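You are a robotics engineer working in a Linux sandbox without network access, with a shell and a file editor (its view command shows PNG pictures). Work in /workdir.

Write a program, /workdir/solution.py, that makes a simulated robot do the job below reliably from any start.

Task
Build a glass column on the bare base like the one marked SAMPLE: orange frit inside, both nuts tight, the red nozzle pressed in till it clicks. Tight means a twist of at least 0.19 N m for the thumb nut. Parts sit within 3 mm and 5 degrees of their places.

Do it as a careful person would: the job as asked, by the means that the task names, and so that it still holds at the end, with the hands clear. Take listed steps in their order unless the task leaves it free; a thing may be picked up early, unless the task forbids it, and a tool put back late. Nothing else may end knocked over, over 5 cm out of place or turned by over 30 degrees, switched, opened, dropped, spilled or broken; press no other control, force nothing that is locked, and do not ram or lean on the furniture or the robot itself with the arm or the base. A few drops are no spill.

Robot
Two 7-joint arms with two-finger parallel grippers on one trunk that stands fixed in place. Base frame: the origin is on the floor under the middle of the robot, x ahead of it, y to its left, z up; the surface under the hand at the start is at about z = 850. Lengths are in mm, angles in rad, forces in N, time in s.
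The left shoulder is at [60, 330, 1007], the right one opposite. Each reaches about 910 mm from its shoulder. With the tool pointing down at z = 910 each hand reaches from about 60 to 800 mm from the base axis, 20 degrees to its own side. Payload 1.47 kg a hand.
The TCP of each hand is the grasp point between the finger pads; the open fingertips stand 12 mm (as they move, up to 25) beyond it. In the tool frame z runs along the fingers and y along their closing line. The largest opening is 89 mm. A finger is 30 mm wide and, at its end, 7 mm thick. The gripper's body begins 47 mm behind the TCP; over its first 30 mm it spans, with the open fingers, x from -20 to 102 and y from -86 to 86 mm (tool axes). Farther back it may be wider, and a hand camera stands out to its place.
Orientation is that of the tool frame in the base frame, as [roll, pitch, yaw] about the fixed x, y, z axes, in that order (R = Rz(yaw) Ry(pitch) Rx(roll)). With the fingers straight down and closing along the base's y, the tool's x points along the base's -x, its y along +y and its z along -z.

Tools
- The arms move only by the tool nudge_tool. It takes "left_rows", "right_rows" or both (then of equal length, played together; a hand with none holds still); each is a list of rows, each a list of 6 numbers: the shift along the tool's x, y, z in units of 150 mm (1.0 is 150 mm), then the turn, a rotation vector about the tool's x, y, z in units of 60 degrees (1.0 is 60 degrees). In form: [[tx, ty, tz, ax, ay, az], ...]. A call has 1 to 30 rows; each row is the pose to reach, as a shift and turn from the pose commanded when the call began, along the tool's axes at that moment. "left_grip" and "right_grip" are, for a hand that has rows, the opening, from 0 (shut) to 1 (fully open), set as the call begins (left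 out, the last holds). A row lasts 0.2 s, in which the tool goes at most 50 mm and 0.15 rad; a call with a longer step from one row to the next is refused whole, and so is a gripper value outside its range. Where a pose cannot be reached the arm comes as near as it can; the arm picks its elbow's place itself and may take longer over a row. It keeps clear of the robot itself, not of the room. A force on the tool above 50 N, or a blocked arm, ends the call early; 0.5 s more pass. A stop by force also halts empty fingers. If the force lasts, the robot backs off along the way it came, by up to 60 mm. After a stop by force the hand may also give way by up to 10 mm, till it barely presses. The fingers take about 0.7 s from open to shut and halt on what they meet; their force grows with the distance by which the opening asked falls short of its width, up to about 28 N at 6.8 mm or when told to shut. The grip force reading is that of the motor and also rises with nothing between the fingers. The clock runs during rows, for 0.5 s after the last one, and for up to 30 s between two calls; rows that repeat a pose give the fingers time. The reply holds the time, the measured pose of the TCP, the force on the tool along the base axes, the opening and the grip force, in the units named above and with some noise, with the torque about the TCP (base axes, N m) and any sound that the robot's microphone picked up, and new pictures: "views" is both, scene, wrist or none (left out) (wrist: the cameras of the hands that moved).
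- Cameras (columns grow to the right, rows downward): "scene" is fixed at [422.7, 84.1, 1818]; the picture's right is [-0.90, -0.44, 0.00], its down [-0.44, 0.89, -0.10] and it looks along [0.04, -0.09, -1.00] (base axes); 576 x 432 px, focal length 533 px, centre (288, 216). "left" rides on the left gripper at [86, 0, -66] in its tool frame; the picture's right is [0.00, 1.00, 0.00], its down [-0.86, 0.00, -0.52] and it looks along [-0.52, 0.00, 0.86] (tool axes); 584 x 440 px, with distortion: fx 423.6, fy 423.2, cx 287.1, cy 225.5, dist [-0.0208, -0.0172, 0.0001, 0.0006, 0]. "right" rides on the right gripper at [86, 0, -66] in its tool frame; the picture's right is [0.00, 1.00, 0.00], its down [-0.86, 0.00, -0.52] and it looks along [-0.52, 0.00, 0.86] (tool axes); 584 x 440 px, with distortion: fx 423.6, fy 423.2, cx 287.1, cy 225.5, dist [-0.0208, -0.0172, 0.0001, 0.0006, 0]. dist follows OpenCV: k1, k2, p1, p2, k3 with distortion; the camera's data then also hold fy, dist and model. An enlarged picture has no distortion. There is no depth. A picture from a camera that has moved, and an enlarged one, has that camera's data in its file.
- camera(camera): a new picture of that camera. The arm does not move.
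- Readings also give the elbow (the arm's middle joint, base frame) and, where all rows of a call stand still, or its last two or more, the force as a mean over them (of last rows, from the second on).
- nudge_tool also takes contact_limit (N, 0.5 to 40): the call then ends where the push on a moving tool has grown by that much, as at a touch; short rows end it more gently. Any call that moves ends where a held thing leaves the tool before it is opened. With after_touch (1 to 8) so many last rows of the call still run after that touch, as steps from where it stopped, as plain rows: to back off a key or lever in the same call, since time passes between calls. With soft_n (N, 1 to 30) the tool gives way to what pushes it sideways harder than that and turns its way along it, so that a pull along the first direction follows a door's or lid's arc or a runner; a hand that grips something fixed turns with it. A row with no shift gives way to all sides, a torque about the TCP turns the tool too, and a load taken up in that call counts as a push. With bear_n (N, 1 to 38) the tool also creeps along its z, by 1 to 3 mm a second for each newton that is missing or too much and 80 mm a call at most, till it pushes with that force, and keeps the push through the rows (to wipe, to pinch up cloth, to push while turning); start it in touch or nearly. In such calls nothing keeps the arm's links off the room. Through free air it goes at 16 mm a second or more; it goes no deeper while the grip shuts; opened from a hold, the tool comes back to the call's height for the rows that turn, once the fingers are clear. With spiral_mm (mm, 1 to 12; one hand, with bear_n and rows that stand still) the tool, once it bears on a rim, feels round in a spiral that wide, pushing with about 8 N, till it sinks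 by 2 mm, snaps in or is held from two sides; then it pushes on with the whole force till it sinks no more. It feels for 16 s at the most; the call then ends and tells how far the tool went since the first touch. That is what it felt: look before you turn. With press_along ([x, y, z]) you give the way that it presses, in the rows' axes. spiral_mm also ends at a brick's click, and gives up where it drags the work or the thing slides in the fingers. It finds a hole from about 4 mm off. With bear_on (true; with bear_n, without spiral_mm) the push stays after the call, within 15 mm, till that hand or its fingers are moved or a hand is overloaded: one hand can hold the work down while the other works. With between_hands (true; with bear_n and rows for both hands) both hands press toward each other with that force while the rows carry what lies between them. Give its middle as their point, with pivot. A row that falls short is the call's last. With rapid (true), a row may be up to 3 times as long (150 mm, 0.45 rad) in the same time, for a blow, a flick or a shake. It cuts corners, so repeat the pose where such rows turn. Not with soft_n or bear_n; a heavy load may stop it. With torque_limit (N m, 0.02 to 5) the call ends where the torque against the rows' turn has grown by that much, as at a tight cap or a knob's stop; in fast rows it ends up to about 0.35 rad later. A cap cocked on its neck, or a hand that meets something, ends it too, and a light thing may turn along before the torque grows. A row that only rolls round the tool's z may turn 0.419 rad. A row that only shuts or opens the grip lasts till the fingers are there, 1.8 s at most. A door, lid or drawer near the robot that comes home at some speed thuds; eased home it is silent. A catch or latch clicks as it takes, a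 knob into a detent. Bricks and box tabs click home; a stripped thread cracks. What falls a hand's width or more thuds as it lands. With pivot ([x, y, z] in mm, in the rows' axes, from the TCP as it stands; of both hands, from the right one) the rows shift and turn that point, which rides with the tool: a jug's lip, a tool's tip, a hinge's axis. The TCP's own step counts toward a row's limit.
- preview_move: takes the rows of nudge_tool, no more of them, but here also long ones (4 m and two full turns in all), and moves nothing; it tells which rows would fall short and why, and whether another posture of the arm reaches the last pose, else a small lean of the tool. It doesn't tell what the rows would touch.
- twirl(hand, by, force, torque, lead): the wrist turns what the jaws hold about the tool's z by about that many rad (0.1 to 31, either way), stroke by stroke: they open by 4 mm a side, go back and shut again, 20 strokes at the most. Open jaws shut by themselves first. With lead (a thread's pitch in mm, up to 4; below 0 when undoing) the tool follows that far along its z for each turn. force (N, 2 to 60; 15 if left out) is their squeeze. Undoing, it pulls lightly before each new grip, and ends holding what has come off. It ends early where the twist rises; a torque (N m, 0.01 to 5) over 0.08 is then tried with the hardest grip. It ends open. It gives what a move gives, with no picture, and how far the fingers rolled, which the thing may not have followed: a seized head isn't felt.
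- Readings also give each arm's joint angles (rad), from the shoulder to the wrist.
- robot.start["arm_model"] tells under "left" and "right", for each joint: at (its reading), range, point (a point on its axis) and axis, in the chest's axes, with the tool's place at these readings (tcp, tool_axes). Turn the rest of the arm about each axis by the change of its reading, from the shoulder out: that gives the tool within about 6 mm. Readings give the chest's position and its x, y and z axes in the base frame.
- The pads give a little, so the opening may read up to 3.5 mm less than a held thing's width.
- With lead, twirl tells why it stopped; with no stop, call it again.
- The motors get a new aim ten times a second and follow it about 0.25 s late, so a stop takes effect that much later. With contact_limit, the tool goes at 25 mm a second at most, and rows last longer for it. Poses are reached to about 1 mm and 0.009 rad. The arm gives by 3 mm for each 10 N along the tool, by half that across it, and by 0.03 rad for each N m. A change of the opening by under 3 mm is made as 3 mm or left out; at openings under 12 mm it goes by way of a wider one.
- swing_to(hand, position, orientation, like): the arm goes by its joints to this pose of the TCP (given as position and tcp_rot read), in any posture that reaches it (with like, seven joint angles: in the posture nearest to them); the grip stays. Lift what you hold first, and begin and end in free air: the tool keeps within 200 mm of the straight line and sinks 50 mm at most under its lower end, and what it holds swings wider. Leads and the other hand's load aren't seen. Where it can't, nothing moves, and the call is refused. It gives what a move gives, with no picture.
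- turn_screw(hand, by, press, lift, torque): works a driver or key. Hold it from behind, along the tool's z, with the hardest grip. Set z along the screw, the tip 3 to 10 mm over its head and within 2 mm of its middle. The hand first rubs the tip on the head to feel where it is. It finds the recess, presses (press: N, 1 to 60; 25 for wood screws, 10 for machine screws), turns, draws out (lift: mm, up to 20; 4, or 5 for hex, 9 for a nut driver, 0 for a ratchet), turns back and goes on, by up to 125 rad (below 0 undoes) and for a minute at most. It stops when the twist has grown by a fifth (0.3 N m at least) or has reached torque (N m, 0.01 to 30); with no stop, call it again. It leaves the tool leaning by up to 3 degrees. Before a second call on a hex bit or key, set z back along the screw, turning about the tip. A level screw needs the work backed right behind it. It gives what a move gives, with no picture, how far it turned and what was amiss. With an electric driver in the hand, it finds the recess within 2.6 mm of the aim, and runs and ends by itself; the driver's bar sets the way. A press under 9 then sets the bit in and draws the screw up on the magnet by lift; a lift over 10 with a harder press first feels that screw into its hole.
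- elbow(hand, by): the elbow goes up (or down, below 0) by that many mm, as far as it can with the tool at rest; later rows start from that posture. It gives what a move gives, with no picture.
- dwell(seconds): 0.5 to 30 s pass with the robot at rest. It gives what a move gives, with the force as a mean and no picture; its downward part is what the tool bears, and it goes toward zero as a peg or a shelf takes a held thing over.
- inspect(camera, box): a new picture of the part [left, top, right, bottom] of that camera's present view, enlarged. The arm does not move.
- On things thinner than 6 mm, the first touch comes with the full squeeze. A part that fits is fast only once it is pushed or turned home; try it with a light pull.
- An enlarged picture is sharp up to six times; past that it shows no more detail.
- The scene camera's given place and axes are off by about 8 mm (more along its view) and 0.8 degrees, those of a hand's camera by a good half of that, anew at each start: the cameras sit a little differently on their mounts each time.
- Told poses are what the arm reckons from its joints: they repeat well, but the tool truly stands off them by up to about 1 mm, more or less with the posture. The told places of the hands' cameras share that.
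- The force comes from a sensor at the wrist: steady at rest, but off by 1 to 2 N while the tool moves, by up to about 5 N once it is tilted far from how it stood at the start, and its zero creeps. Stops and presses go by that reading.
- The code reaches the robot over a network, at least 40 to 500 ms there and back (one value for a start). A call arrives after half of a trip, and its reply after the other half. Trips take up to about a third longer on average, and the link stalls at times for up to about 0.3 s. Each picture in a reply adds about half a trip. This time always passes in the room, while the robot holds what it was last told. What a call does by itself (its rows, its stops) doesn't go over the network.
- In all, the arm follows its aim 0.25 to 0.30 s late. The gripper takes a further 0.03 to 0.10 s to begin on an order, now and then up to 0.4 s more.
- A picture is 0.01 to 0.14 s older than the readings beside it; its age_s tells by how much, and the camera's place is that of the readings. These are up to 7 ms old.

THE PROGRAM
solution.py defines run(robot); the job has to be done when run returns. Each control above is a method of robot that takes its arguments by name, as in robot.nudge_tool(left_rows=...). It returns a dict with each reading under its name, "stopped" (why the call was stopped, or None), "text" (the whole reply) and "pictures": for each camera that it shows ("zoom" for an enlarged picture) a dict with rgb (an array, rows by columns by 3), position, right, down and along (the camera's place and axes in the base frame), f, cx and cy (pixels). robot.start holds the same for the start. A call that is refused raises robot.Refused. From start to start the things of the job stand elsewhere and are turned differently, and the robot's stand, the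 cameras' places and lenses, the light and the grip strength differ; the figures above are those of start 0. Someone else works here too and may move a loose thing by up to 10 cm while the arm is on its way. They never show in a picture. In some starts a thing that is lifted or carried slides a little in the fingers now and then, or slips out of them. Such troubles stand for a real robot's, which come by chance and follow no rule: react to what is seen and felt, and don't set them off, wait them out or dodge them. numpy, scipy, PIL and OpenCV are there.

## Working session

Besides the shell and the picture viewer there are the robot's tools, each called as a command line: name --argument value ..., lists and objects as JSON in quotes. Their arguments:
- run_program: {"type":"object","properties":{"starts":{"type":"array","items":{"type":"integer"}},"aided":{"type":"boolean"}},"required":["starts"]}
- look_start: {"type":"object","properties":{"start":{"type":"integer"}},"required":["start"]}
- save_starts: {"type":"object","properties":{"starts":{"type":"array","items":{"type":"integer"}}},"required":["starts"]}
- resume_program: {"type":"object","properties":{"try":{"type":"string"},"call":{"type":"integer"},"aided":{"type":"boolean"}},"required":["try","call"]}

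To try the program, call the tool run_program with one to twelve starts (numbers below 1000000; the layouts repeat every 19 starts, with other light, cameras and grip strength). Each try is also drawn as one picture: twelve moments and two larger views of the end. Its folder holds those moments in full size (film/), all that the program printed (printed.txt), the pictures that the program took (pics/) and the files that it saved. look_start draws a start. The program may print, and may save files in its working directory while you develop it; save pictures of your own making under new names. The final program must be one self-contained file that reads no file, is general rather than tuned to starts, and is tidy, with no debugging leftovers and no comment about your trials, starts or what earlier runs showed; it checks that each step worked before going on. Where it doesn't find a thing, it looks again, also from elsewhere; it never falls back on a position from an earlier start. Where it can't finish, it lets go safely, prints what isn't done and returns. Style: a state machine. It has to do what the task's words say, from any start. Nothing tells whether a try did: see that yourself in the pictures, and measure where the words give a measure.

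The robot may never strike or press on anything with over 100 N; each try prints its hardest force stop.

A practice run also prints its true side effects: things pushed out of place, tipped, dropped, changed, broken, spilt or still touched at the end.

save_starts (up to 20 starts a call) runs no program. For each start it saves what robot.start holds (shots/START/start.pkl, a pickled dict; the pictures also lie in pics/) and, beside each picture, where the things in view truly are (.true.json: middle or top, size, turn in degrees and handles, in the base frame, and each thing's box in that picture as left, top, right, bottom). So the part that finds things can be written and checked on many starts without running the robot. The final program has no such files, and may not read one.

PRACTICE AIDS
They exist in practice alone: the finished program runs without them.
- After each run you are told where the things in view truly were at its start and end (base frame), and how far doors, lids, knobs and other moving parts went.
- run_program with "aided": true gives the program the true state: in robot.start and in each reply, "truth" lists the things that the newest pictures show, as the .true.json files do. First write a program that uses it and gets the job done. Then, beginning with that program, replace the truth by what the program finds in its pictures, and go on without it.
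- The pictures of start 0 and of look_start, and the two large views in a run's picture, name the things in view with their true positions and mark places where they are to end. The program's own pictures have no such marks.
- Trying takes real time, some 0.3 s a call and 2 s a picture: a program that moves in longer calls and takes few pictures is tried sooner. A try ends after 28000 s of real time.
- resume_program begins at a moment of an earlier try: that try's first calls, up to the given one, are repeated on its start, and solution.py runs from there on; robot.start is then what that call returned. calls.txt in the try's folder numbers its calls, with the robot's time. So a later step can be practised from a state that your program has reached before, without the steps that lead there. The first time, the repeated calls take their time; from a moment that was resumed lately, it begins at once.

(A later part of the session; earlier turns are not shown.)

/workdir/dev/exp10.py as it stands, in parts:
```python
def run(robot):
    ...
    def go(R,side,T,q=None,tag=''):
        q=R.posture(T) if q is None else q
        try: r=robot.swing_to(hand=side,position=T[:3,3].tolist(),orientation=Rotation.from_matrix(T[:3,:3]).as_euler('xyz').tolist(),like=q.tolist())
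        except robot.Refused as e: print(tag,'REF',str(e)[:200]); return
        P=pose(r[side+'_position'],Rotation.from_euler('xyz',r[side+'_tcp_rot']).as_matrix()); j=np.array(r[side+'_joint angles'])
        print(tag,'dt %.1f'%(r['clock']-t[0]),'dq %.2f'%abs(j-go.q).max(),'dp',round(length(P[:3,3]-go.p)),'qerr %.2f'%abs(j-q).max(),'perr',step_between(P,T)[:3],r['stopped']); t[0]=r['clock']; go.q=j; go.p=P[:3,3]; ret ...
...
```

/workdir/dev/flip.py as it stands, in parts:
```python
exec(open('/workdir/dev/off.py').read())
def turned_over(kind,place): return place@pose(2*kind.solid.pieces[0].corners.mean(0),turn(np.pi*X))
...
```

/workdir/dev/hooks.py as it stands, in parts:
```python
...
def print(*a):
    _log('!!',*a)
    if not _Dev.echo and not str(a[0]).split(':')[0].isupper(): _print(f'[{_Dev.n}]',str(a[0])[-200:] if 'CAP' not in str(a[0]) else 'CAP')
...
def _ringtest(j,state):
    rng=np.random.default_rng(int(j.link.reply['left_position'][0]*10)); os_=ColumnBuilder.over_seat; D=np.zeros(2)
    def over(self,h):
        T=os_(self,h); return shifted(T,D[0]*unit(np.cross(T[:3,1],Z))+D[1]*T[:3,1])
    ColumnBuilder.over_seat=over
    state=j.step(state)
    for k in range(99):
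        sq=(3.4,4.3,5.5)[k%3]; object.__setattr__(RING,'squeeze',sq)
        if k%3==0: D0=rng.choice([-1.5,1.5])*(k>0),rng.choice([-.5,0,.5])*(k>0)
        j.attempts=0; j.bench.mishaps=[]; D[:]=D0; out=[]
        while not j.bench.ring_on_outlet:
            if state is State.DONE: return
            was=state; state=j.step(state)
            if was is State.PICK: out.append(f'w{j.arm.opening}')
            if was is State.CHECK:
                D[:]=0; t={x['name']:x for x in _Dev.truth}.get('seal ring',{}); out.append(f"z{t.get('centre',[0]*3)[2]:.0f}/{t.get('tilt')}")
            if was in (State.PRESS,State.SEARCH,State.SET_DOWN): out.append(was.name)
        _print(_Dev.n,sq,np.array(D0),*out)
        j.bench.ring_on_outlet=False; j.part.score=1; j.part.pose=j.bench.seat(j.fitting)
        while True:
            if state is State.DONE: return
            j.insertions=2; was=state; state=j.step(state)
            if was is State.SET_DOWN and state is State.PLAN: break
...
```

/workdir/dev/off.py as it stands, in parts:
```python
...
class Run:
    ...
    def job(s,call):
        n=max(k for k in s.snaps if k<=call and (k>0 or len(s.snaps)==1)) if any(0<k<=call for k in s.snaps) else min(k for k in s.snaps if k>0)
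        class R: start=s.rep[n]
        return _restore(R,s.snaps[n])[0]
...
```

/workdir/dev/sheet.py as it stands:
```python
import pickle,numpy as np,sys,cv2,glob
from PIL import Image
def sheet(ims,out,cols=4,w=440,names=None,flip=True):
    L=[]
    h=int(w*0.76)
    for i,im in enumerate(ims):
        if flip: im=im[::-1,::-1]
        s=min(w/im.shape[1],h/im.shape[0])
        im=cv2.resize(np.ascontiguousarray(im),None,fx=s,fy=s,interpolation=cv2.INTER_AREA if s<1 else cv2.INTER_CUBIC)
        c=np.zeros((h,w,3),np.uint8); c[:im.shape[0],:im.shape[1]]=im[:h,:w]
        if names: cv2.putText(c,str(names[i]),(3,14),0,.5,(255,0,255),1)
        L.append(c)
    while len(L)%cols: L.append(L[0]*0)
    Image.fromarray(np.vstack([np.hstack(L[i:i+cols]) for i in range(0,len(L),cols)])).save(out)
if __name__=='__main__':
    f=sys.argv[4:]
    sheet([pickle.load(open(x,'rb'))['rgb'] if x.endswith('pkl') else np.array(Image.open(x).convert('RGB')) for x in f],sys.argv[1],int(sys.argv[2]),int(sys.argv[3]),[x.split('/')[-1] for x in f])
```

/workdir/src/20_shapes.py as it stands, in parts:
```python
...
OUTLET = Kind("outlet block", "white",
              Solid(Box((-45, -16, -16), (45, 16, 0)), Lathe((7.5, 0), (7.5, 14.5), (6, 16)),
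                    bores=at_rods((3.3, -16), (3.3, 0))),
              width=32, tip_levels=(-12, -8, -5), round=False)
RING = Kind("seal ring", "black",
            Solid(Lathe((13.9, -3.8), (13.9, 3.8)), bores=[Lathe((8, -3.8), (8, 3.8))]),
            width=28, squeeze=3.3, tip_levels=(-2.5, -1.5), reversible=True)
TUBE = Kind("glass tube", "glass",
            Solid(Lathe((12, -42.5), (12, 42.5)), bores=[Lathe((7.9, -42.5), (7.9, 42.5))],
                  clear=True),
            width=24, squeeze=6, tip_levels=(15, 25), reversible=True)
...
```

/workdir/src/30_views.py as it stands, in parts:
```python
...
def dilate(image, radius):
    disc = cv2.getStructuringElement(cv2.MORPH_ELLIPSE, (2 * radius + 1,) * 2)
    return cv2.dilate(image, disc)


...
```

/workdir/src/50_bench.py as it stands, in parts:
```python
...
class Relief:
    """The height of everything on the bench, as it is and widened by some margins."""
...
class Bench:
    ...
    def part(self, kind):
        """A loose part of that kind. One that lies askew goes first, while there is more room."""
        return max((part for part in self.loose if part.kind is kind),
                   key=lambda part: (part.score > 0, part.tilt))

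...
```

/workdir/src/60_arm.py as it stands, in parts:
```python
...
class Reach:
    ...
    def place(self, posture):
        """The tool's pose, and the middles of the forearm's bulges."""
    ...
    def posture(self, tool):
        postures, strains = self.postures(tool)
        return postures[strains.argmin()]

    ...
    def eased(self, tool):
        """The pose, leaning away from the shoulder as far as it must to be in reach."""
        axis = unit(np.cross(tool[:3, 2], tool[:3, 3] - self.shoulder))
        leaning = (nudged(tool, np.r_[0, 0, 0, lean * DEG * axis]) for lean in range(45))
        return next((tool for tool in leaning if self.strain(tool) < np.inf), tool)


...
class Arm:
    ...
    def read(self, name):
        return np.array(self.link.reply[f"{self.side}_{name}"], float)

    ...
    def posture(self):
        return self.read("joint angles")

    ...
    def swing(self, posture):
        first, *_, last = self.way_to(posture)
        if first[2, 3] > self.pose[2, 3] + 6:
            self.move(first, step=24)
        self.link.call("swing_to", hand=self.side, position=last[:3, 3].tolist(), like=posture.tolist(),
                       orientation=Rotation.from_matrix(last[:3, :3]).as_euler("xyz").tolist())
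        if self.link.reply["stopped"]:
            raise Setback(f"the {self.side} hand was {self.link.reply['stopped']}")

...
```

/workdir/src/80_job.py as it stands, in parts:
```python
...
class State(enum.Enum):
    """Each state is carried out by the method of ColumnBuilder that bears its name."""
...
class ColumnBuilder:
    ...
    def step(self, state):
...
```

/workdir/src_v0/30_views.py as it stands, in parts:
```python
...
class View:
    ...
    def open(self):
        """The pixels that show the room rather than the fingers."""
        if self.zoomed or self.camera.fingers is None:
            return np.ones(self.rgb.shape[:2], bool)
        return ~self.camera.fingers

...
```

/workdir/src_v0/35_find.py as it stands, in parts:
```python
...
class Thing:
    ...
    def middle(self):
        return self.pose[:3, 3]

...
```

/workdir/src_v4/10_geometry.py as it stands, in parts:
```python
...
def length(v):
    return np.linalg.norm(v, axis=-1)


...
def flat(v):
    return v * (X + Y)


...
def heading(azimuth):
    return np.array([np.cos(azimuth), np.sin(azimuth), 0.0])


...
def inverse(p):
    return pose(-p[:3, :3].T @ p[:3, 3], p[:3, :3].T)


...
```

```bash
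cd /workdir && cat dev/slips.py dev/lg.py dev/su.py; python3 dev/slips.py '031*'; python3 dev/lg.py 032_start16 600 645 a | cut -c1-220
```

```text
import pickle,glob,sys,numpy as np
for f in sorted(glob.glob(f'/workdir/runs/{sys.argv[1]}/rec.pkl')):
    r,_=pickle.load(open(f,'rb')); g=None
    for n,a,k,d in r:
        h=k.get('hand') or ('left' if 'left_rows' in k else 'right')
        if h+'_grip' in k: g=d
        if 'left the tool' in (d.get('stopped') or '') or 'thud' in str(d.get('heard')) and h+'_grip' not in k:
            print(f.split('/')[-2],n,a[:5],'w',g[h+'_grip_width'],'dt',round(d['clock']-g['clock'],1),'d',np.subtract(d[h+'_position'],g[h+'_position']).round(),d.get('heard'),bool(d['stopped']))
"""lg.py RUN from to [all]"""
import sys,glob
for l in open(glob.glob(f'/workdir/runs/{sys.argv[1]}/log.txt')[0]):
    w=l.split()
    if w and w[0].isdigit() and int(sys.argv[2])<=int(w[0])<=int(sys.argv[3]) and (len(sys.argv)>4 or w[2]!='.'):
        print(' '.join(w).replace('nudge ','').replace("'contact_limit'",'cl').replace('the force on the tool changed by as much as was asked','TOUCH').replace("'",'')[:260])
"""su.py RUNGLOB [p] : setbacks (and plans)"""
import sys,glob,re
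for f in sorted(sum((glob.glob(f'/workdir/runs/{g}/log.txt') for g in sys.argv[1].split(',')),[]),key=lambda f:int(re.findall(r'start(\d+)',f)[0])):
    out=[];last=None
    for l in open(f):
        w=l.split()
        if len(w)>3 and (w[2]=='!!' or (len(sys.argv)>2 and w[2]=='plan')):
            t=' '.join(w[3:]).replace('the ','').replace('; commanded pose is now measured one','').replace('force on tool changed by as much as was asked','TOUCH')
            t=re.sub(r'hand was stopped in row \d+ \(\w+ hand\)','',t)[:75]
            if t==last: out[-1]+='+'
            else: out.append(f'{w[0]} {t}')
            last=t
    print(f.split('/')[-2][4:],w[1] if len(w)>1 else '','s:',' | '.join(out[:14]))
031_start38 84 nudge w 26.0 dt 34.5 d [-138. -249.   16.] None True
031_start38 629 nudge w 0.0 dt 0.9 d [-3. -1.  3.] None True
031_start40 73 nudge w 24.8 dt 30.3 d [ 102. -332.   12.] None True
031_start40 129 swing w 32.0 dt 69.7 d [-170.  -98.  276.] thud, thud False
031_start40 138 nudge w 32.0 dt 87.4 d [-180.  255.  207.] thud True
031_start46 75 nudge w 25.6 dt 33.0 d [ 112. -395.   31.] None True
031_start46 566 nudge w 0.0 dt 1.1 d [-2. -0.  0.] None True
031_start48 254 nudge w 32.0 dt 13.0 d [  -8. -172.  189.] thud True
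031_start48 352 nudge w 24.1 dt 5.8 d [ -0.  -1. 109.] None True
031_start49 576 nudge w 0.0 dt 1.0 d [-0. -1.  2.] None True
031_start52 306 nudge w 24.3 dt 8.3 d [ 60. -84. 175.] thud True
031_start53 63 nudge w 24.8 dt 0.0 d [0. 0. 0.] None True
031_start53 106 nudge w 32.0 dt 4.9 d [ 0.  0. 91.] None True
031_start53 289 nudge w 32.0 dt 6.6 d [  2.  -1. 171.] thud True
600 1260 . swing r 0 p [531.0, -107.8, 1172.6] F [-0.2, 1.4, 0.1] Mz -0.03 w 79.5 0.1
601 1261 . swing r 0 p [471.8, -162.1, 1177.7] F [-0.3, 1.2, 0.2] Mz 0.02 w 79.5 0.0
602 1263 . r 1 {views: wrist} p [472.0, -161.7, 1177.1] F [-0.4, 1.3, 0.0] Mz 0.02 w 79.5 0.1
603 1265 . swing r 0 p [437.6, -259.2, 1150.4] F [-0.5, 1.4, 0.2] Mz 0.02 w 79.5 0.0
604 1266 . r 1 {views: wrist} p [438.0, -258.7, 1150.3] F [-0.2, 1.5, 0.2] Mz 0.02 w 79.5 0.0
604 1266 base 5 base [ 439.6 -148.9 856.5] tilt 0.1 s 0.50 yaw -88.9 err [-0.4 2.1 -0.5] ttilt 0
604 1266 stock level 850.0 edge 355.0 | base [ 439.6 -148.9 856.5] tilt 0.1 s 0.50 | base [ 599.4 -369.6 856.7] tilt 0.0 s 0.55 | parts board [578.4 126.7 857.4] tilt 0.0 s 0.62 | outlet block [520.9 -29.4 866.2] tilt 0.
604 1266 PLAN 0
604 1266 plan left inlet block relay [415. 225. 895.] 0 pitch -130 [-6.9 0. 17. ]
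604 1266 PICK 0
605 1298 . swing r 0 p [364.3, -446.5, 1156.7] F [-0.3, 1.3, 0.3] Mz 0.02 w 79.5 0.1
606 1302 . swing r 0 p [220.1, -549.0, 1151.8] F [-0.3, 1.4, 0.1] Mz 0.03 w 79.5 0.2
607 1304 . swing l 0 p [406.0, 463.0, 1091.4] F [-0.4, 0.0, -0.1] Mz -0.01 w 79.5 0.1
608 1307 . swing l 0 p [502.9, 243.7, 1042.3] F [-0.4, 0.0, 0.3] Mz -0.01 w 79.5 0.1
609 1310 . swing l 0 p [430.4, -15.7, 1042.2] F [-0.3, -0.1, 0.0] Mz 0.0 w 79.5 0.0
610 1313 . l 4 {left_grip: 0.52} p [429.6, -16.4, 1042.0] F [-0.3, -0.2, -0.1] Mz 0.01 w 45.6 0.1
611 1314 . l 1 {views: wrist} p [429.7, -16.3, 1042.0] F [-0.5, 0.0, -0.1] Mz 0.01 w 45.6 0.0
611 1314 part inlet block [430.7 -18. 862. ] tilt 180.0 s 0.67 raw 0.67 err [ 0.7 1. -0. ] ttilt 180
612 1315 . l 1 p [429.9, -16.8, 1047.7] F [-0.9, -0.3, 0.6] Mz 0.0 w 45.6 0.0
613 1317 . l 1 p [428.6, -16.7, 1069.7] F [-0.7, -0.1, -0.1] Mz -0.01 w 45.6 0.0
614 1318 . swing l 0 p [611.8, 15.4, 1070.8] F [-0.2, -0.1, -0.1] Mz 0.0 w 45.6 0.1
615 1320 . swing l 0 p [610.1, -23.4, 1066.0] F [-0.5, -0.1, 0.1] Mz 0.04 w 45.6 0.0
616 1324 . swing l 0 p [429.7, -8.9, 1065.0] F [-0.4, -0.4, -0.1] Mz 0.06 w 45.6 0.0
617 1331 . l 16 {cl: 5} p [427.9, -9.8, 911.7] F [-0.4, -0.4, 0.2] Mz 0.06 w 45.6 0.0
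618 1332 . l 1 {views: wrist} p [428.1, -9.8, 911.9] F [-0.5, -0.2, 0.2] Mz 0.06 w 45.6 0.0
618 1332 part inlet block [430.7 -18.2 862. ] tilt 180.0 s 0.72 raw 0.72 err [ 0.7 0.8 -0. ] ttilt 180
619 1334 . l 1 {cl: 5} p [429.3, -10.2, 904.3] F [-0.6, -0.3, 0.0] Mz 0.07 w 45.6 0.0
620 1335 . l 1 {cl: 5} p [428.9, -10.3, 905.6] F [-0.6, -0.2, -0.1] Mz 0.06 w 45.6 0.0
621 1340 . l 19 {cl: 3.0} p [429.1, -9.7, 876.9] F [-0.5, -0.4, 0.1] Mz 0.06 w 45.6 0.0
622 1342 . l 4 {left_grip: 0.28} p [429.3, -9.7, 877.4] F [0.4, -0.7, 3.0] Mz 0.02 w 31.9 20.4
623 1344 . l 4 {cl: 5} p [428.4, -9.8, 911.7] F [-0.9, -0.3, -0.7] Mz 0.1 w 31.9 19.3
624 1346 . l 1 {views: wrist} p [428.3, -9.8, 911.3] F [-0.7, -0.2, -0.5] Mz 0.09 w 31.9 19.4
624 1346 hand inlet block [-6.7 0. 17.4] moved [0.1 0. 0.1] pitch -0.8 s 0.76 err [1. 0.7 0. ] ttilt 180
624 1346 PLAN 0
624 1346 plan left inlet block relay [415. 225. 895.] 0 pitch -129 [-6.7 0. 17.4]
624 1346 SET_DOWN 0
625 1350 . l 12 p [428.8, -9.5, 1053.3] F [-0.6, -0.1, -0.8] Mz 0.08 w 31.9 19.6
626 1354 . l 18 p [682.0, 80.0, 1120.5] F [-0.4, -0.4, -0.6] Mz 0.06 w 31.9 20.2
627 1354 !! SET_DOWN: the robot refused a call: it found no way there; nothing moved
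627 1354 RECOVER 0
628 1356 . l 1 {views: wrist} p [681.6, 79.9, 1121.0] F [-0.6, -0.3, -0.3] Mz 0.06 w 31.9 19.7
628 1356 hand inlet block [-6.7 0. 17.4] moved [-0. 0. 0.] pitch -0.2 s 0.73 err [ 1.2 0.4 -0.2] ttilt 167
628 1356 PLAN 0
628 1356 plan left inlet block relay [415. 225. 895.] 0 pitch -129 [-6.7 0. 17.4]
628 1356 SET_DOWN 0
629 1360 . l 11 p [771.0, 212.5, 1144.2] F [-0.5, -0.2, -0.8] Mz -0.01 w 31.9 20.0
630 1361 . l 2 p [769.9, 213.0, 1177.1] F [0.1, -0.1, -0.3] Mz -0.01 w 31.9 19.4
631 1361 !! SET_DOWN: the robot refused a call: it found no way there; nothing moved
631 1361 RECOVER 0
632 1363 . l 1 {views: wrist} p [769.9, 213.1, 1177.1] F [-0.4, -0.1, -0.4] Mz -0.03 w 31.9 19.6
632 1363 hand inlet block [-6.7 0. 17.4] moved [-0. -0. 0.] pitch -0.0 s 0.72 err [0.6 0.9 0.8] ttilt 159
632 1363 PLAN 0
632 1363 plan left inlet block relay [415. 225. 895.] 0 pitch -129 [-6.7 0. 17.4]
632 1363 SET_DOWN 0
633 1367 . l 14 p [845.4, 386.8, 1185.5] F [-0.3, -0.2, -0.3] Mz -0.04 w 31.9 19.7 { as far as the arm can: row 11 (row 11: joint 7 at its end (1 is at the shoulder); short by 18.0 mm and 0.052 rad)}
633 1367 !! SET_DOWN: the left hand fell short of a pose
633 1367 RECOVER 0
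634 1368 . l 1 {views: wrist} p [845.6, 386.6, 1185.5] F [-0.5, -0.2, -0.5] Mz -0.05 w 31.9 19.7
634 1368 hand inlet block [-8.1 0. 17.4] moved [-1.4 -0. -0.1] pitch 0.1 s 0.74 err [0.4 0.5 1.1] ttilt 141
634 1368 PLAN 0
634 1368 plan left inlet block relay [415. 225. 895.] 0 pitch -129 [-8.1 0. 17.4]
634 1368 SET_DOWN 0
635 1371 . l 16 p [844.9, 385.5, 1188.3] F [-0.4, -0.4, 0.0] Mz -0.02 w 31.9 19.9 { as far as the arm can: row 1 (row 1: joint 7 at its end (1 is at the shoulder); short by 8.0 mm and 0.0 rad)}
635 1371 !! SET_DOWN: the left hand fell short of a pose
635 1371 RECOVER 0
636 1373 . l 1 {views: wrist} p [844.9, 385.9, 1188.3] F [-0.1, -0.1, -0.6] Mz -0.04 w 31.9 19.9
636 1373 hand inlet block [-8.1 0. 17.4] moved [0. 0. 0.] pitch 0.1 s 0.75 err [0.5 1. 0.6] ttilt 141
636 1373 PLAN 0
636 1373 plan left inlet block relay [415. 225. 895.] 0 pitch -129 [-8.1 0. 17.4]
636 1373 SET_DOWN 0
637 1374 . l 16 p [844.8, 386.0, 1189.8] F [-0.3, 0.0, -0.7] Mz -0.07 w 31.9 20.0 { as far as the arm can: row 1 (row 1: joint 7 at its end (1 is at the shoulder); short by 6.0 mm and 0.0 rad)}
637 1374 !! SET_DOWN: the left hand fell short of a pose
637 1374 RECOVER 0
638 1376 . l 1 {views: wrist} p [844.7, 386.0, 1189.8] F [-0.3, -0.2, -0.8] Mz -0.03 w 31.9 19.7
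638 1376 hand inlet block [-8.1 0. 17.4] moved [ 0. 0. -0.] pitch 0.0 s 0.74 err [0.6 1.2 0.4] ttilt 141
638 1376 PLAN 0
638 1376 plan left inlet block relay [415. 225. 895.] 0 pitch -129 [-8.1 0. 17.4]
638 1376 SET_DOWN 0
639 1378 . l 16 p [843.9, 386.0, 1192.6] F [-0.4, -0.1, -0.8] Mz -0.06 w 31.9 19.7 { as far as the arm can: row 1 (row 1: joint 7 at its end (1 is at the shoulder); short by 4.0 mm and 0.0 rad)}
639 1378 !! SET_DOWN: the left hand fell short of a pose
639 1378 RECOVER 0
640 1379 . l 1 {views: wrist} p [843.9, 385.8, 1192.8] F [-0.2, -0.1, -0.7] Mz -0.05 w 31.9 19.6
640 1379 hand inlet block [-8.1 0. 17.4] moved [ 0. -0. 0.] pitch 0.0 s 0.73 err [0.9 0.6 0.6] ttilt 141
640 1379 PLAN 0
640 1379 plan left inlet block relay [415. 225. 895.] 0 pitch -129 [-8.1 0. 17.4]
640 1379 SET_DOWN 0
641 1381 . l 16 p [843.9, 396.5, 1197.3] F [-0.8, -0.5, -0.2] Mz -0.03 w 31.9 19.5 { as far as the arm can: row 2 (row 2: joint 7 at its end (1 is at the shoulder); short by 12.0 mm and 0.035 rad)}
641 1381 !! SET_DOWN: the left hand fell short of a pose
641 1381 RECOVER 0
642 1382 . l 1 {views: wrist} p [843.9, 396.7, 1197.1] F [-0.7, 0.0, -0.4] Mz -0.08 w 31.9 19.7
642 1382 hand inlet block [-8.1 0. 17.4] moved [-0. -0. 0.] pitch -0.0 s 0.74 err [0.9 0.9 0.9] ttilt 140
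642 1382 PLAN 0
642 1382 plan left inlet block relay [415. 225. 895.] 0 pitch -129 [-8.1 0. 17.4]
642 1382 SET_DOWN 0
643 1385 . l 16 p [843.5, 393.6, 1200.9] F [-0.4, -0.4, -0.9] Mz -0.01 w 31.9 19.5 { as far as the arm can: row 2 (row 2: joint 7 at its end (1 is at the shoulder); short by 24.0 mm and 0.052 rad)}
643 1385 !! SET_DOWN: the left hand fell short of a pose
```

```bash
cd /workdir && cp -r src src_v5 && cat dev/common.py dev/ed.py && cat > /tmp/a.py <<'E'
exec(open('/workdir/dev/off.py').read())
np.set_printoptions(precision=2)
r=Run('032_start16')
for n in (625,626,629,630,633): print(n,r.rep[n]['left_joint angles'])
j=r.job(624); arm=j.arms[0]
j.step(State.PLAN)
t=j.transfer; T=t.goal@inverse(arm.load.pose)
end=arm.reach.posture(arm.reach.eased(T)); print('end',end, T)
s=np.array(r.rep[625]['left_joint angles'])
for q in np.linspace(s,end,7): print(q, arm.reach.place(q)[0][:3,3], arm.reach.place(q)[0][:3,2])
print(arm.reach.limits)
# swing durations versus size
import collections
rows=[]
for f in glob.glob('/workdir/runs/031*/rec.pkl'):
    R=pickle.load(open(f,'rb'))[0]
    for (n0,a0,k0,d0),(n,a,k,d) in zip(R,R[1:]):
        if a=='swing_to' and 'left_position' in d0:
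            h=k['hand']; dq=np.subtract(d[h+'_joint angles'],d0[h+'_joint angles'])
            rows.append((abs(dq).max(),length(np.subtract(d[h+'_position'],d0[h+'_position'])),d['clock']-d0['clock']))
rows=np.array(rows)
for lo,hi in ((0,.05),(.05,.1),(.1,.2),(.2,.3),(.3,.5),(.5,.7),(.7,1),(1,1.5),(1.5,3)):
    m=(rows[:,0]>=lo)&(rows[:,0]<hi); print(lo,hi,m.sum(),np.median(rows[m],0),np.percentile(rows[m,2],5))
E
python3 /tmp/a.py
```

```text
import glob,pickle,sys,time
sys.path.insert(0,'/workdir/dev')
for _f in sorted(glob.glob('/workdir/src/*.py')): exec(compile(open(_f).read(),_f,'exec'))
from sheet import sheet
from PIL import Image
np.set_printoptions(precision=2,suppress=True,linewidth=170)
NAMES={'column base':BASE,'outlet block':OUTLET,'seal ring':RING,'column tube':TUBE,'frit':FRIT,'inlet block':INLET,'thumb nut':NUT,'inlet nozzle':NOZZLE,'column parts board':BOARD}
def load_survey(f):
    S=pickle.load(open(f,'rb')); cams={h:Camera() for h in('left','right','scene')}
    V=[]; truth={}; other={}
    for s in S:
        v=View(s,cams[s['side']]); v.side=s['side']; v.reading=s.get('reading'); V.append(v); v.pic=s
        if v.side!='scene': v.covers=fingers(88.9).hulls(v.told@inverse(MOUNT))
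        for t in s['truth'] or []:
            if t['name'] in NAMES:
                c=np.array(t['centre'],float)
                if t['name']=='column base': c[2]=857
                truth[t['name'],tuple(c)]=dict(t,centre=c,kind=NAMES[t['name']])
            elif 'centre' in t and 'size' in t: other[t['name'],tuple(t['centre'])]=t
    return cams,V,list(truth.values()),list(other.values())
def overlay(v,items,mm=None,size=400,c=None):
    c=items[0][1][:3,3] if c is None else c; mm=mm or items[0][0].radius*1.25
    r=mm/v.pixel_mm(c); uv=v.project(c); k=size/2/r
    M=np.array([[k,0,size/2-k*uv[0]],[0,k,size*.38-k*uv[1]]])
    im=cv2.warpAffine(v.rgb,M,(size,int(size*.76)),flags=cv2.INTER_CUBIC)
    for so,T in items:
        for p in v.project(apply(T,visible_edges(so,T,v)[0]))@M[:,:2].T+M[:,2]:
            if abs(p).max()<5000: cv2.circle(im,tuple(int(round(x*16)) for x in p),10,(0,255,0),-1,cv2.LINE_AA,4)
    return im
def calibrated(f,b=None):
    cams,V,truth,other=load_survey(f); b=b or Bench(); C,b.level,b.near_edge,T=pickle.load(open(f.replace('survey','cal'),'rb'))
    for h in C: cams[h].__dict__.update(C[h])
    for t,(p,s) in zip([b.base,b.board]+b.loose,T): t.pose,t.score=p,s
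    return b,V[:-1],truth,other
def relief_image(b,other=()):
    r=b.relief(); im=cv2.applyColorMap(np.uint8(np.clip(r.heights[...,1]-850,0,255)),cv2.COLORMAP_TURBO)[...,::-1].copy()
    for t in other:
        c=Relief.GRID.cells(np.array(t['centre'],float))[::-1]; cv2.circle(im,tuple(map(int,c)),int(min(t['size'][:2])/2),(255,255,255),2); cv2.putText(im,str(int(t['centre'][2]+t['size'][2]/2-850)),tuple(map(int,c)),0,.9,(255,255,255),2)
    return im[100:800,50:1200]
def sub(name,*pairs):
    import glob
    p=glob.glob(f'/workdir/src/{name}*')[0] if name[0].isdigit() else name; s=open(p).read()
    for a,b in zip(pairs[::2],pairs[1::2]):
        assert s.count(a)==1,(s.count(a),a)
        s=s.replace(a,b)
    open(p,'w').write(s)
def cut(name,a,b,new):
    """replace from a up to (not including) b"""
    import glob
    p=glob.glob(f'/workdir/src/{name}*')[0] if name[0].isdigit() else name; s=open(p).read()
    assert s.count(a)==1,(s.count(a),a)
    i=s.index(a); j=s.index(b,i+1) if b else len(s)
    open(p,'w').write(s[:i]+new+s[j:])
625 [0.356, 0.173, -0.047, 1.859, -2.115, -0.972, 1.44]
626 [0.787, 0.325, -0.644, 1.487, -2.33, -0.382, 2.335]
629 [0.988, 0.955, -1.593, 1.197, -1.972, -0.578, 3.021]
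630 [0.892, 1.061, -1.808, 1.044, -1.78, -0.784, 3.056]
633 [0.611, 1.059, -1.618, 1.079, -1.545, -0.403, 3.033]
end [-0.11  0.24  0.16  1.97  0.32  1.53  0.47] [[  0.67   0.5   -0.55 429.  ]
 [  0.39  -0.87  -0.32 233.1 ]
 [ -0.63  -0.    -0.77 904.27]
 [  0.     0.     0.     1.  ]]
[ 0.36  0.17 -0.05  1.86 -2.12 -0.97  1.44] [ 428.8    -9.97 1053.57] [ 0.09 -0.76 -0.64]
[ 0.28  0.18 -0.01  1.88 -1.71 -0.55  1.28] [ 569.85   -8.87 1088.16] [ 0.55 -0.69 -0.47]
[ 0.2   0.2   0.02  1.9  -1.3  -0.14  1.12] [ 682.24   81.83 1090.24] [ 0.83 -0.32 -0.46]
[ 0.12  0.21  0.06  1.91 -0.9   0.28  0.96] [ 714.77  208.43 1037.97] [ 0.76  0.08 -0.65]
[ 0.04  0.22  0.09  1.93 -0.49  0.7   0.79] [655.62 296.38 954.41] [ 0.37  0.24 -0.9 ]
[-0.03  0.23  0.13  1.95 -0.09  1.11  0.63] [540.56 299.98 893.49] [-0.14  0.06 -0.99]
[-0.11  0.24  0.16  1.97  0.32  1.53  0.47] [429.   233.1  904.27] [-0.55 -0.32 -0.77]
[[-3.05 -2.02 -3.05 -0.05 -3.05 -1.3  -3.05]
 [ 3.05  2.06  3.05  3.16  3.05  2.6   3.05]]
0 0.05 209 [0.01 1.72 1.  ] 0.7999999999999545
0.05 0.1 52 [0.08 1.64 1.1 ] 0.8999999999999773
0.1 0.2 113 [0.15 1.79 1.1 ] 0.8999999999999773
0.2 0.3 99 [0.24 9.55 1.3 ] 1.0899999999999181
0.3 0.5 272 [ 0.42 64.84  1.5 ] 1.1999999999999993
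0.5 0.7 575 [ 0.62 92.97  1.7 ] 1.4000000000000004
0.7 1 354 [  0.83 143.17   1.9 ] 1.6000000000001364
1 1.5 217 [ 1.17 95.97  2.4 ] 2.0
1.5 3 154 [ 2.02 67.15  3.2 ] 2.599999999999909
```

```bash
cd /workdir && cat dev/moved.py | head -20; python3 dev/moved.py '03*' 2>&1 | tail -20; sed -n 1,45p src/35_find.py; cat > /tmp/a.py <<'E'
exec(open('/workdir/dev/off.py').read())
for f in sorted(glob.glob('/workdir/runs/031*')):
    r=Run(f.split('/')[-1]); n=sorted(r.snaps)[1]; j=r.job(n); b=j.bench
    ring=b.part(RING).middle; o=b.part(OUTLET).middle
    d=lambda p,t:round(length(flat(p-t.middle)))
    print(f[-7:],'ring',ring,'tube',d(ring,b.part(TUBE)),b.part(TUBE).middle[2].round(),'base',d(ring,b.base),'sample',d(ring,b.sample),'| outlet',round(length(o-ring)),'tube',d(o,b.part(TUBE)),'base',d(o,b.base),'sample',d(o,b.sample))
E
python3 /tmp/a.py
```

```text
import pickle,glob,sys,numpy as np
for f in sorted(sum((glob.glob(f'/workdir/runs/{g}/rec.pkl') for g in sys.argv[1].split(',')),[])):
    r,_=pickle.load(open(f,'rb')); first={}; seen={}; done=set(); grips=[]
    for n,a,k,d in r:
        h=k.get('hand') or ('left' if 'left_rows' in k else 'right')
        if h+'_grip' in k and d[h+'_position'][2]<960: grips.append(np.array(d[h+'_position'][:2]))
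        if not d['pictures'] or h+'_position' not in d: continue
        for t in d.get('truth') or []:
            if 'centre' not in t: continue
            c=np.array(t['centre'][:2],float); nm=t['name']
            if n==0: first.setdefault(nm,[]).append(c); continue
            if nm not in first or nm in done or nm in('beaker','tube cap','sample tube'): continue
            o=min(first[nm],key=lambda o:np.linalg.norm(o-c))
            if np.linalg.norm(o-c)<10: seen[nm]=n,d[h+'_position']; continue
            if nm=='thumb nut' and t['centre'][2]>880: continue
            done.add(nm)
            if not any(np.linalg.norm(g-o)<30 for g in grips): print(f.split('/')[-2],nm,o,'->',c,'between',seen.get(nm),'and',n,d[h+'_position'])
031_start50 inlet block [379. 146.] -> [382. 205.] between (212, [380.6, 144.9, 1041.2]) and 216 [379.6, 143.9, 920.3]
031_start51 seal ring [475.  79.] -> [469.  13.] between (62, [473.5, 77.6, 1050.3]) and 65 [475.1, 79.4, 911.2]
032_start13 thumb nut [502. 132.] -> [ -68. 1048.] between (303, [394.6, 73.6, 1149.7]) and 303 [394.6, 73.6, 1149.7]
032_start14 inlet block [ 680. -129.] -> [705. -84.] between (190, [679.1, -130.6, 1038.3]) and 194 [679.9, -128.3, 920.7]
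032_start16 inlet nozzle [489. -33.] -> [506. -19.] between (65, [520.5, -286.9, 917.4]) and 85 [344.5, 73.1, 1149.6]
032_start3 inlet block [314. -43.] -> [338.  17.] between (210, [313.4, -42.3, 1038.0]) and 214 [312.8, -44.9, 920.0]
032_start4 thumb nut [603. -44.] -> [ 452. -165.] between (312, [379.8, 73.0, 1150.1]) and 312 [379.8, 73.0, 1150.1]
032_start6 thumb nut [694.   1.] -> [-217. -115.] between (316, [399.6, 72.7, 1150.0]) and 316 [399.6, 72.7, 1150.0]
032_start7 inlet block [ 481. -182.] -> [517. -99.] between (59, [480.4, -181.6, 1041.3]) and 65 [480.0, -180.8, 920.4]
032_start7 column tube [477. -94.] -> [512. -12.] between (131, [521.8, -86.3, 918.7]) and 145 [394.1, 73.6, 1149.2]
032_start9 seal ring [605. 219.] -> [630. 275.] between (109, [604.1, 220.5, 1117.2]) and 113 [602.0, 222.3, 914.8]
032_start9 thumb nut [ 323. -194.] -> [ 410. -252.] between (453, [289.8, 72.9, 1150.1]) and 453 [289.8, 72.9, 1150.1]


# ---------------------------------------------------------------------------
# Finding things in pictures taken from several sides.
# ---------------------------------------------------------------------------

class Grid:
    """Square cells over all that the hands can reach; x runs down the rows, y along them."""

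    LOW, SIZE = np.array([100.0, -650.0]), np.array([900, 1300])

    def __init__(self, step):
        self.step = step
        self.shape = tuple(int(n) for n in self.SIZE / step)
        self.first = self.LOW + step / 2

    def cells(self, points):
        return (points[..., :2] - self.first) / self.step

    def point(self, cell, level):
        return np.r_[self.first + self.step * np.asarray(cell), level]

    def gather(self, views, images, levels):
        """For each level and cell, the sum over the views of what the images show there."""
        total = np.zeros((len(levels), *self.shape), np.float32)
        rows, columns = np.ogrid[:self.shape[0], :self.shape[1]]
        for view, image in zip(views, images):
            image = np.float32(image & view.clear)
            for layer, level in zip(total, levels):
                warp = view.lens @ inverse(view.pose)[:3] @ [
                    [0, self.step, self.first[0]], [self.step, 0, self.first[1]],
                    [0, 0, level], [0, 0, 1]]
                ahead = warp[2, 0] * columns > -warp[2, 1] * rows - warp[2, 2]
                layer += ahead * cv2.warpPerspective(image, warp, self.shape[::-1],
                                                     flags=cv2.INTER_LINEAR | cv2.WARP_INVERSE_MAP)
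        return total


def views_of(kind, middle, views, most=6):
    """The nearest views that show the whole of a thing at that place."""
    radius = 15 if kind is TUBE else 0.8 * kind.solid.radius
    outline = middle + radius * np.array([0 * X, X, -X, Y, -Y])
    shares = [view.shows(view.project(outline)).mean() for view in views]
    least = 1 if shares.count(1) >= 3 else 0.5
    return sorted([view for view, share in zip(views, shares) if share >= least],
start38 ring [634.  -16.5 854. ] tube 129 892.0 base 148 sample 306 | outlet 286 tube 297 base 139 sample 118
start40 ring [594.8  45.8 870.2] tube 273 893.0 base 428 sample 479 | outlet 347 tube 134 base 165 sample 135
start43 ring [639.4 -41.8 854.5] tube 299 892.0 base 161 sample 379 | outlet 383 tube 534 base 225 sample 138
start46 ring [395.3 127.3 854.9] tube 269 892.0 base 352 sample 609 | outlet 410 tube 177 base 95 sample 206
start48 ring [465.8 138.8 870.3] tube 183 893.0 base 218 sample 516 | outlet 526 tube 362 base 316 sample 103
start49 ring [308.8 -35.7 853.1] tube 211 892.0 base 117 sample 343 | outlet 298 tube 275 base 185 sample 123
start50 ring [495.7 -30.8 854.6] tube 225 893.0 base 156 sample 344 | outlet 287 tube 132 base 134 sample 133
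start51 ring [474.2  77.6 854.5] tube 141 893.0 base 330 sample 483 | outlet 154 tube 109 base 185 sample 335
start52 ring [604.4  44.4 869.3] tube 172 891.0 base 260 sample 469 | outlet 357 tube 477 base 166 sample 112
start53 ring [606.5 197.8 869.7] tube 216 892.0 base 325 sample 472 | outlet 507 tube 292 base 216 sample 183
start54 ring [496.4 184.5 863.9] tube 76 893.0 base 341 sample 566 | outlet 473 tube 441 base 158 sample 116
start56 ring [ 453.  -213.5  854.2] tube 110 892.0 base 236 sample 277 | outlet 86 tube 183 base 187 sample 194
```

```bash
cd /workdir && ls runs | cut -d_ -f1 | uniq -c | tail -12 | tr '\n' ' '; cat > /tmp/a.py <<'E'
exec(open('/workdir/dev/off.py').read())
import collections
res=collections.defaultdict(list)
for f in sorted(glob.glob('/workdir/runs/0[23]*/rec.pkl')):
    name=f.split('/')[-2]
    if name<'024': continue
    try:
        r=Run(name); n=sorted(r.snaps)[1]; j=r.job(n); b=j.bench
    except Exception as e: continue
    if 0 not in r.rep: continue
    T={}
    for k in range(n+1):
        for t in r.rep[k].get('truth') or []:
            if t['name'] not in _NAMES and 'size' in t and 'centre' in t: T[t['name'],tuple(np.round(t['centre'],-1))]=t
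    H=b.skyline.heights[...,3]; W=dilate(H[::5,::5].copy(),6)
    for t in T.values():
        c=np.array(t['centre'],float); top=c[2]+t['size'][2]/2
        pts=c+np.array([min(t['size'][:2])/2*heading(a) for a in np.arange(8)*np.pi/4])
        cells=np.clip((Relief.GRID.cells(pts)/5).astype(int),0,np.array(W.shape)-1)
        roof=np.clip(W[tuple(cells.T)]+20,905,1025).min()
        res[t['name']].append((round(roof-top),round(top-850),name,c[:2]))
for k,v in res.items():
    v.sort(key=lambda x:x[0]); print(k,len(v),'heights',min(x[1] for x in v),max(x[1] for x in v),'bad',sum(x[0]<3 and x[1]<170 for x in v),[x for x in v if x[0]<3 and x[1]<170][:5])
E
python3 /tmp/a.py
```

```text
      1 021       1 022       2 023       4 024      10 025       1 026       2 027       4 028       6 029       5 030      12 031      12 032 lab cleaner bottle 54 heights 224 224 bad 0 []
tube cap 161 heights 120 120 bad 0 []
sample tube 160 heights 116 116 bad 0 []
tube rack 54 heights 54 54 bad 0 []
beaker 108 heights 72 96 bad 0 []
hand pipette 45 heights 226 226 bad 0 []
kitchen timer 54 heights 34 34 bad 0 []
pipette stand 29 heights 218 218 bad 0 []
```

```bash
cd /workdir && grep -n "shades\|slopes\|\.heights\|ceiling\|\.lift(\|raised(" src/*.py | cut -c1-170; sed -n 45,201p src/35_find.py; cat src/40_calib.py | sed -n 60,101p; cat dev/stock.py | head -20
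```

```text
src/30_views.py:7:# Ranges of lightness, redness and blueness, see View.shades.
src/30_views.py:101:    def slopes(self):
src/30_views.py:110:        dx, dy = (sample(slope, pixels) for slope in self.slopes)
src/30_views.py:116:    def shades(self):
src/30_views.py:132:        return (cv2.inRange(self.shades, low, high) > 0) & self.clear
src/50_bench.py:34:        self.ceiling = level + 175      # higher than a finished column
src/50_bench.py:42:        self.heights = np.dstack(layers)
src/50_bench.py:46:        return self.heights[tuple(cells.astype(int).T)].T
src/50_bench.py:64:        return max(self.ceiling - points[:, 2].min(), 15 - self.gaps(points)[-1])
src/50_bench.py:201:            edges = np.hypot(*[length(slope) for slope in view.slopes]) > 5
src/60_arm.py:169:    def raised(self, tool, opening, load):
src/60_arm.py:171:        return shifted(tool, max(self.bench.skyline.lift(self.bulk(tool, opening, load)), 0) * Z)
src/60_arm.py:224:        above = self.raised(self.pose, self.opening, self.load)
src/60_arm.py:232:        lifts = [self.bench.skyline.lift(self.bulk(tool, self.opening, self.load)) for tool in way]
src/70_plan.py:93:        return (arm.reach.strain(arm.raised(tool, load.width, load)) + self.wariness(tool)
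src/70_plan.py:130:        room = cv2.distanceTransform(np.uint8(self.relief.heights[..., 1] < level + 1), cv2.DIST_L2, 5)
src/80_job.py:104:        distance = (self.bench.skyline.ceiling + 85 - target[2]) / np.sin(56 * DEG)
    return sorted([view for view, share in zip(views, shares) if share >= least],
                  key=lambda view: view.pixel_mm(middle))[:most]


def colour_spots(kind, views, bench_level):
    """Places where the views agree on a patch of the kind's colour and size, the best first."""
    grid, glass = Grid(2.5), kind is TUBE
    levels = bench_level + (np.arange(6, 84, 9) if glass else np.arange(3, 48, 4))
    masks = [view.mask(kind.colour) for view in views]
    voters = [mask | view.mask("bench") if glass else view.clear
              for view, mask in zip(views, masks)]
    votes = grid.gather(views, masks, levels) / (grid.gather(views, voters, levels) + 1)
    size = (5 if glass else 0.35 * kind.solid.radius) / grid.step
    plan = votes.mean(0) if glass else (votes ** 2).max(0)
    contrast = blur(plan, size) - blur(plan, 2.5 * size)
    peaks = np.argwhere((contrast == ndimage.maximum_filter(contrast, int(3 * size) + 2))
                        & (contrast > 0.05))
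    spots, reach = [], int(2.5 * size)
    for i, j in sorted(peaks, key=lambda peak: -contrast[tuple(peak)]):
        column = votes[:, max(i - reach, 0):i + reach + 1, max(j - reach, 0):j + reach + 1]
        level = np.average(levels, weights=(column ** 3).sum((1, 2)) ** 3 + 1e-9)
        spots.append(grid.point((i, j), level))
    halves = [] if kind.round else itertools.combinations(spots[:4], 2)     # a block may be half hidden
    return [(a + b) / 2 for a, b in halves if length(a - b) < 1.5 * kind.solid.radius] + spots


def colour_patch(kind, middle, view):
    """The pixels of the kind's colour round a place, and which of them are not cut off."""
    radius = (kind.solid.radius + 8) / view.pixel_mm(middle)
    centre = view.project(middle)
    corner = np.maximum(centre - radius, 0).astype(int)
    window = tuple(slice(low, low + int(2 * radius) + 2) for low in corner[::-1])
    mask = ndimage.binary_opening(view.mask(kind.colour)[window])
    labels = ndimage.label(mask)[0][mask]
    pixels = np.argwhere(mask)[:, ::-1] + corner
    apart = length(pixels - centre)
    near = np.bincount(labels[apart < 0.6 * radius], minlength=labels.max(initial=0) + 1)
    keep = (near[labels] > max(0.2 * near.max(), 15)) & (apart < radius)
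    whole = (apart < radius - 1.5) & ndimage.binary_erosion(view.clear[window], iterations=2)[mask]
    return pixels[keep], whole[keep]


def outline_planes(kind, middle, view):
    """Planes of sight that graze the kind's colour patch, with their weights."""
    ways = np.array([heading(a)[:2] for a in np.arange(20) * np.pi / 10])
    pixels, whole = colour_patch(kind, middle, view)
    if not len(pixels):
        return np.zeros((len(ways), 3)), np.zeros(len(ways))
    outmost = np.argmax(pixels @ ways.T, axis=0)
    return (view.planes(pixels[outmost] + 0.3 * ways, ways) @ view.pose[:3, :3].T,
            1.0 * whole[outmost])


def attitudes(kind):
    """Rotations that sample the ways in which the kind may lie."""
    if kind.round:
        return [turn(yaw * DEG * Z) @ turn(tilt * DEG * Y)
                for tilt in range(0, 91 if kind.reversible else 181, 45)
                for yaw in range(0, 360 if tilt % 180 else 1, 45)]
    leans = [roll * DEG * X for roll in range(0, 360, 45)] + [side * 90 * DEG * Y for side in (-1, 1)]
    return [turn(yaw * DEG * Z) @ turn(lean) for lean in leans for yaw in range(0, 180, 45)]


def squaring(place):
    """The least turn that sets one of the pose's axes plumb."""
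    axis = place[:3, np.argmax(abs(place[2, :3]))]
    return swing(axis * np.sign(axis[2]), Z)


def outline_fits(kind, middle, views):
    """Poses at which the kind's outline matches its colour patches, with their mean miss in mm."""
    planes, weights = zip(*[outline_planes(kind, middle, view) for view in views])
    offsets = np.concatenate([p @ view.pose[:3, 3] for p, view in zip(planes, views)])
    planes, weights = np.vstack(planes), np.concatenate(weights)
    fits = []
    for rotation in attitudes(kind) if weights.mean() > 0.3 else ():
        place = pose(middle, rotation)
        firmness = leeway(10, 10, 0.002 if length(squaring(place)) < DEG else 0.15, 0.3)
        for slack in np.geomspace(10, 1.5, 9):
            corners = apply(place, kind.solid.corners)
            touching = corners[np.argmax(corners @ planes.T, axis=0)]
            miss = (touching * planes).sum(1) - offsets
            trust = weights / (1 + (miss / slack) ** 2) ** 2 / len(views)
            slope = np.c_[planes, np.cross(touching - place[:3, 3], planes)]
            place = nudged(place, -np.linalg.solve(slope.T * trust @ slope + firmness,
                                                   slope.T @ (trust * miss)))
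        fits.append((place, np.average(np.minimum(abs(miss), 4), weights=weights)))
    distinct = []
    for place, miss in sorted(fits, key=lambda fit: fit[1]):
        if miss < 3.3 and not any(alike(kind, place, other) for other, _ in distinct):
            distinct.append((place, miss))
    return distinct


def alike(kind, a, b):
    """Whether two poses put the kind in about the same attitude."""
    along = a[:3, 2] @ b[:3, 2]
    return ((abs(along) if kind.reversible else along) > np.cos(8 * DEG)
            and (kind.round or abs(a[:3, 0] @ b[:3, 0]) > np.cos(8 * DEG)))


def refit(kind, guess, views, span=2.5, rise=1.5):
    """The thing near a guessed pose; one that stands nearly square is taken to stand square."""
    place, score = fit_edges(kind.solid, guess, views, leeway(5, rise, 0.1, 0.1), span)
    if length(squaring(place)) < (8 if kind.round else 4) * DEG:
        square = nudged(place, np.r_[0, 0, 0, squaring(place)])
        place, score = fit_edges(kind.solid, square, views, leeway(5, rise, 1e-4, 0.1), 1.0)
    return Thing(kind, place, score)


def recognise(kind, middle, views, hover):
    """The thing that best explains the views of a place.

    hover(kind, pose) tells how far a thing would be from resting on anything.
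    """
    views = views_of(kind, middle, views)
    best = Thing(kind, pose(middle))
    if len(views) < 2:
        return best
    fits = outline_fits(kind, middle, views)
    if kind.round:
        fits.append((pose(middle), 0.0 if kind is TUBE else 1.0))
    else:                       # shaded sides make a block look tilted
        fits += [(nudged(place, np.r_[0, 0, 0, squaring(place)]), miss) for place, miss in fits[:3]]
    shifts = lattice(*[np.arange(-6, 6.1, 1.5)] * 2, [0])
    guesses = []
    for place, miss in fits:
        if abs(hover(kind, place)) > 2:
            place = shifted(place, -hover(kind, place) * Z)
        place, score = scan_edges(kind.solid, place, views, shifts)
        guesses.append((score - 0.04 * miss, miss, place))
    for _, miss, guess in sorted(guesses, key=lambda guess: -guess[0])[:4]:
        thing = refit(kind, guess, views)
        thing.score -= (0.04 * miss + 0.01 * thing.tilt + 0.05 * length(squaring(thing.pose))
                        + 0.04 * max(abs(hover(kind, thing.pose)) - 2.5, 0))
        best = max(best, thing, key=lambda thing: thing.score)
    return best


def find_slabs(kind, views, bench_level):
    """Plates of that kind lying on the bench, told by their rims: the rest may be covered."""
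    grid, half = Grid(2.5), kind.solid.pieces[0].half
    top = [bench_level + 1.5 * half[2]]
    votes = (grid.gather(views, [view.mask(kind.colour) for view in views], top)[0]
             / (grid.gather(views, [view.clear for view in views], top)[0] + 0.5))
    offsets = grid.step * lattice(*[np.arange(-55, 56)] * 2, [0])
    rotations, scores = [turn(yaw * DEG * Z) for yaw in range(0, 180, 3)], []
    for rotation in rotations:
        depth = (half - abs(offsets @ rotation))[:, :2].min(1).reshape(111, 111)
        rim, beyond = abs(depth - 5) < 5, abs(depth + 6) < 5
        scores.append(cv2.filter2D(votes, -1, rim / rim.sum() - beyond / beyond.sum()))
    best, turned = np.max(scores, axis=0), np.argmax(scores, axis=0)
    slabs = []
    for cell in np.argwhere((best == ndimage.maximum_filter(best, 45)) & (best > 0.25)):
        guess = pose(grid.point(cell, bench_level + half[2]), rotations[turned[tuple(cell)]])
        slabs.append(refit(kind, guess, views_of(kind, guess[:3, 3], views), 4))
    return slabs
    """Refine the hand cameras' seats and the things' poses together."""
    cameras = [match.view.camera for match in finger_matches]
    count = 6 * (len(cameras) + len(things))
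    for span in spans:
        pairs = [(match, None) for match in finger_matches]
        pairs += [(matcher(thing, view, span), index) for index, thing in enumerate(things)
                  for view in views_of(thing.kind, thing.middle, views, len(views))]
        for _ in range(2):
            normal = np.kron(np.eye(count // 6), leeway(5, 5, 0.1, 0.1))
            pull = np.zeros(count)
            for match, index in pairs:
                place = np.eye(4) if index is None else things[index].pose
                miss, weights, by_thing, slope = match.terms(place, span)
                columns = 6 * cameras.index(match.view.camera) + np.arange(6)
                if index is not None:
                    columns = np.r_[columns, 6 * (len(cameras) + index) + np.arange(6)]
                    slope = np.c_[slope, by_thing]
                normal[np.ix_(columns, columns)] += slope.T * weights @ slope
                pull[columns] += slope.T @ (weights * miss)
            steps = -np.linalg.solve(normal, pull).reshape(-1, 6)
            for camera, step in zip(cameras, steps):
                camera.correction = camera.correction @ pose(step[:3], turn(step[3:]))
            for thing, step in zip(things, steps[len(cameras):]):
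                thing.pose = nudged(thing.pose, step)


def calibrate(bench, views_by_hand, openings):
    """Calibrate the hand cameras on their fingers, then on colour patches, then on edges."""
    finger_matches = list(map(calibrate_on_fingers, views_by_hand, openings))
    for views in views_by_hand:
        calibrate_colour(views)
    views = sum(views_by_hand, [])
    patches = [Thing(kind, pose(spot)) for kind, count in ((FRIT, 1), (NOZZLE, 1), (NUT, 3), (INLET, 1))
               for spot in colour_spots(kind, views, bench.level)[:count]]
    calibrate_on_things(patches, views, finger_matches, match_middle, (8, 5, 3, 2))
    bench.take_stock(views)
    things = [thing for thing in (bench.base, bench.board, *bench.loose)
              if thing.score and thing.kind is not TUBE]
    calibrate_on_things(things, views, finger_matches, match_shape, (2, 1, 0.7, 0.5))
    feet = [np.vstack(thing.hulls())[:, 2].min() for thing in things]
    off = np.median([foot - bench.level for foot in feet if abs(foot - bench.level) < 8] + [0])
    bench.level += float(off * off ** 2 / (off ** 2 + 6))       # a millimetre or two is mostly noise
"""stock.py RUNGLOB : redo every survey/search offline and compare with truth"""
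exec(open('/workdir/dev/off.py').read())
for d in sorted(sum((glob.glob('/workdir/runs/'+g) for g in sys.argv[1].split(',')),[])):
    if not glob.glob(d+'/log.txt'): continue
    R=Run(d.split('/')[-1])
    for l in open(d+'/log.txt'):
        w=l.split()
        if len(w)>2 and w[2]=='stock':
            c=int(w[0]); L=R.looks(0,c)[-16:]
            try: j=R.job(c)
            except Exception as e: print(d,e); break
            b=j.bench
            if 'fresh' in sys.argv:
                for t in b.loose: t.pose=np.eye(4)
            elif c>70: j=R.job(L[0]); b=j.bench
            else: continue
            V=[R.view(k,j) for k in L]; tr={}
            for k in L:
                for t in R.rep[k].get('truth') or []:
                    if t['name'] in _NAMES: tr[t['name'],tuple(t['centre'])]=t
```

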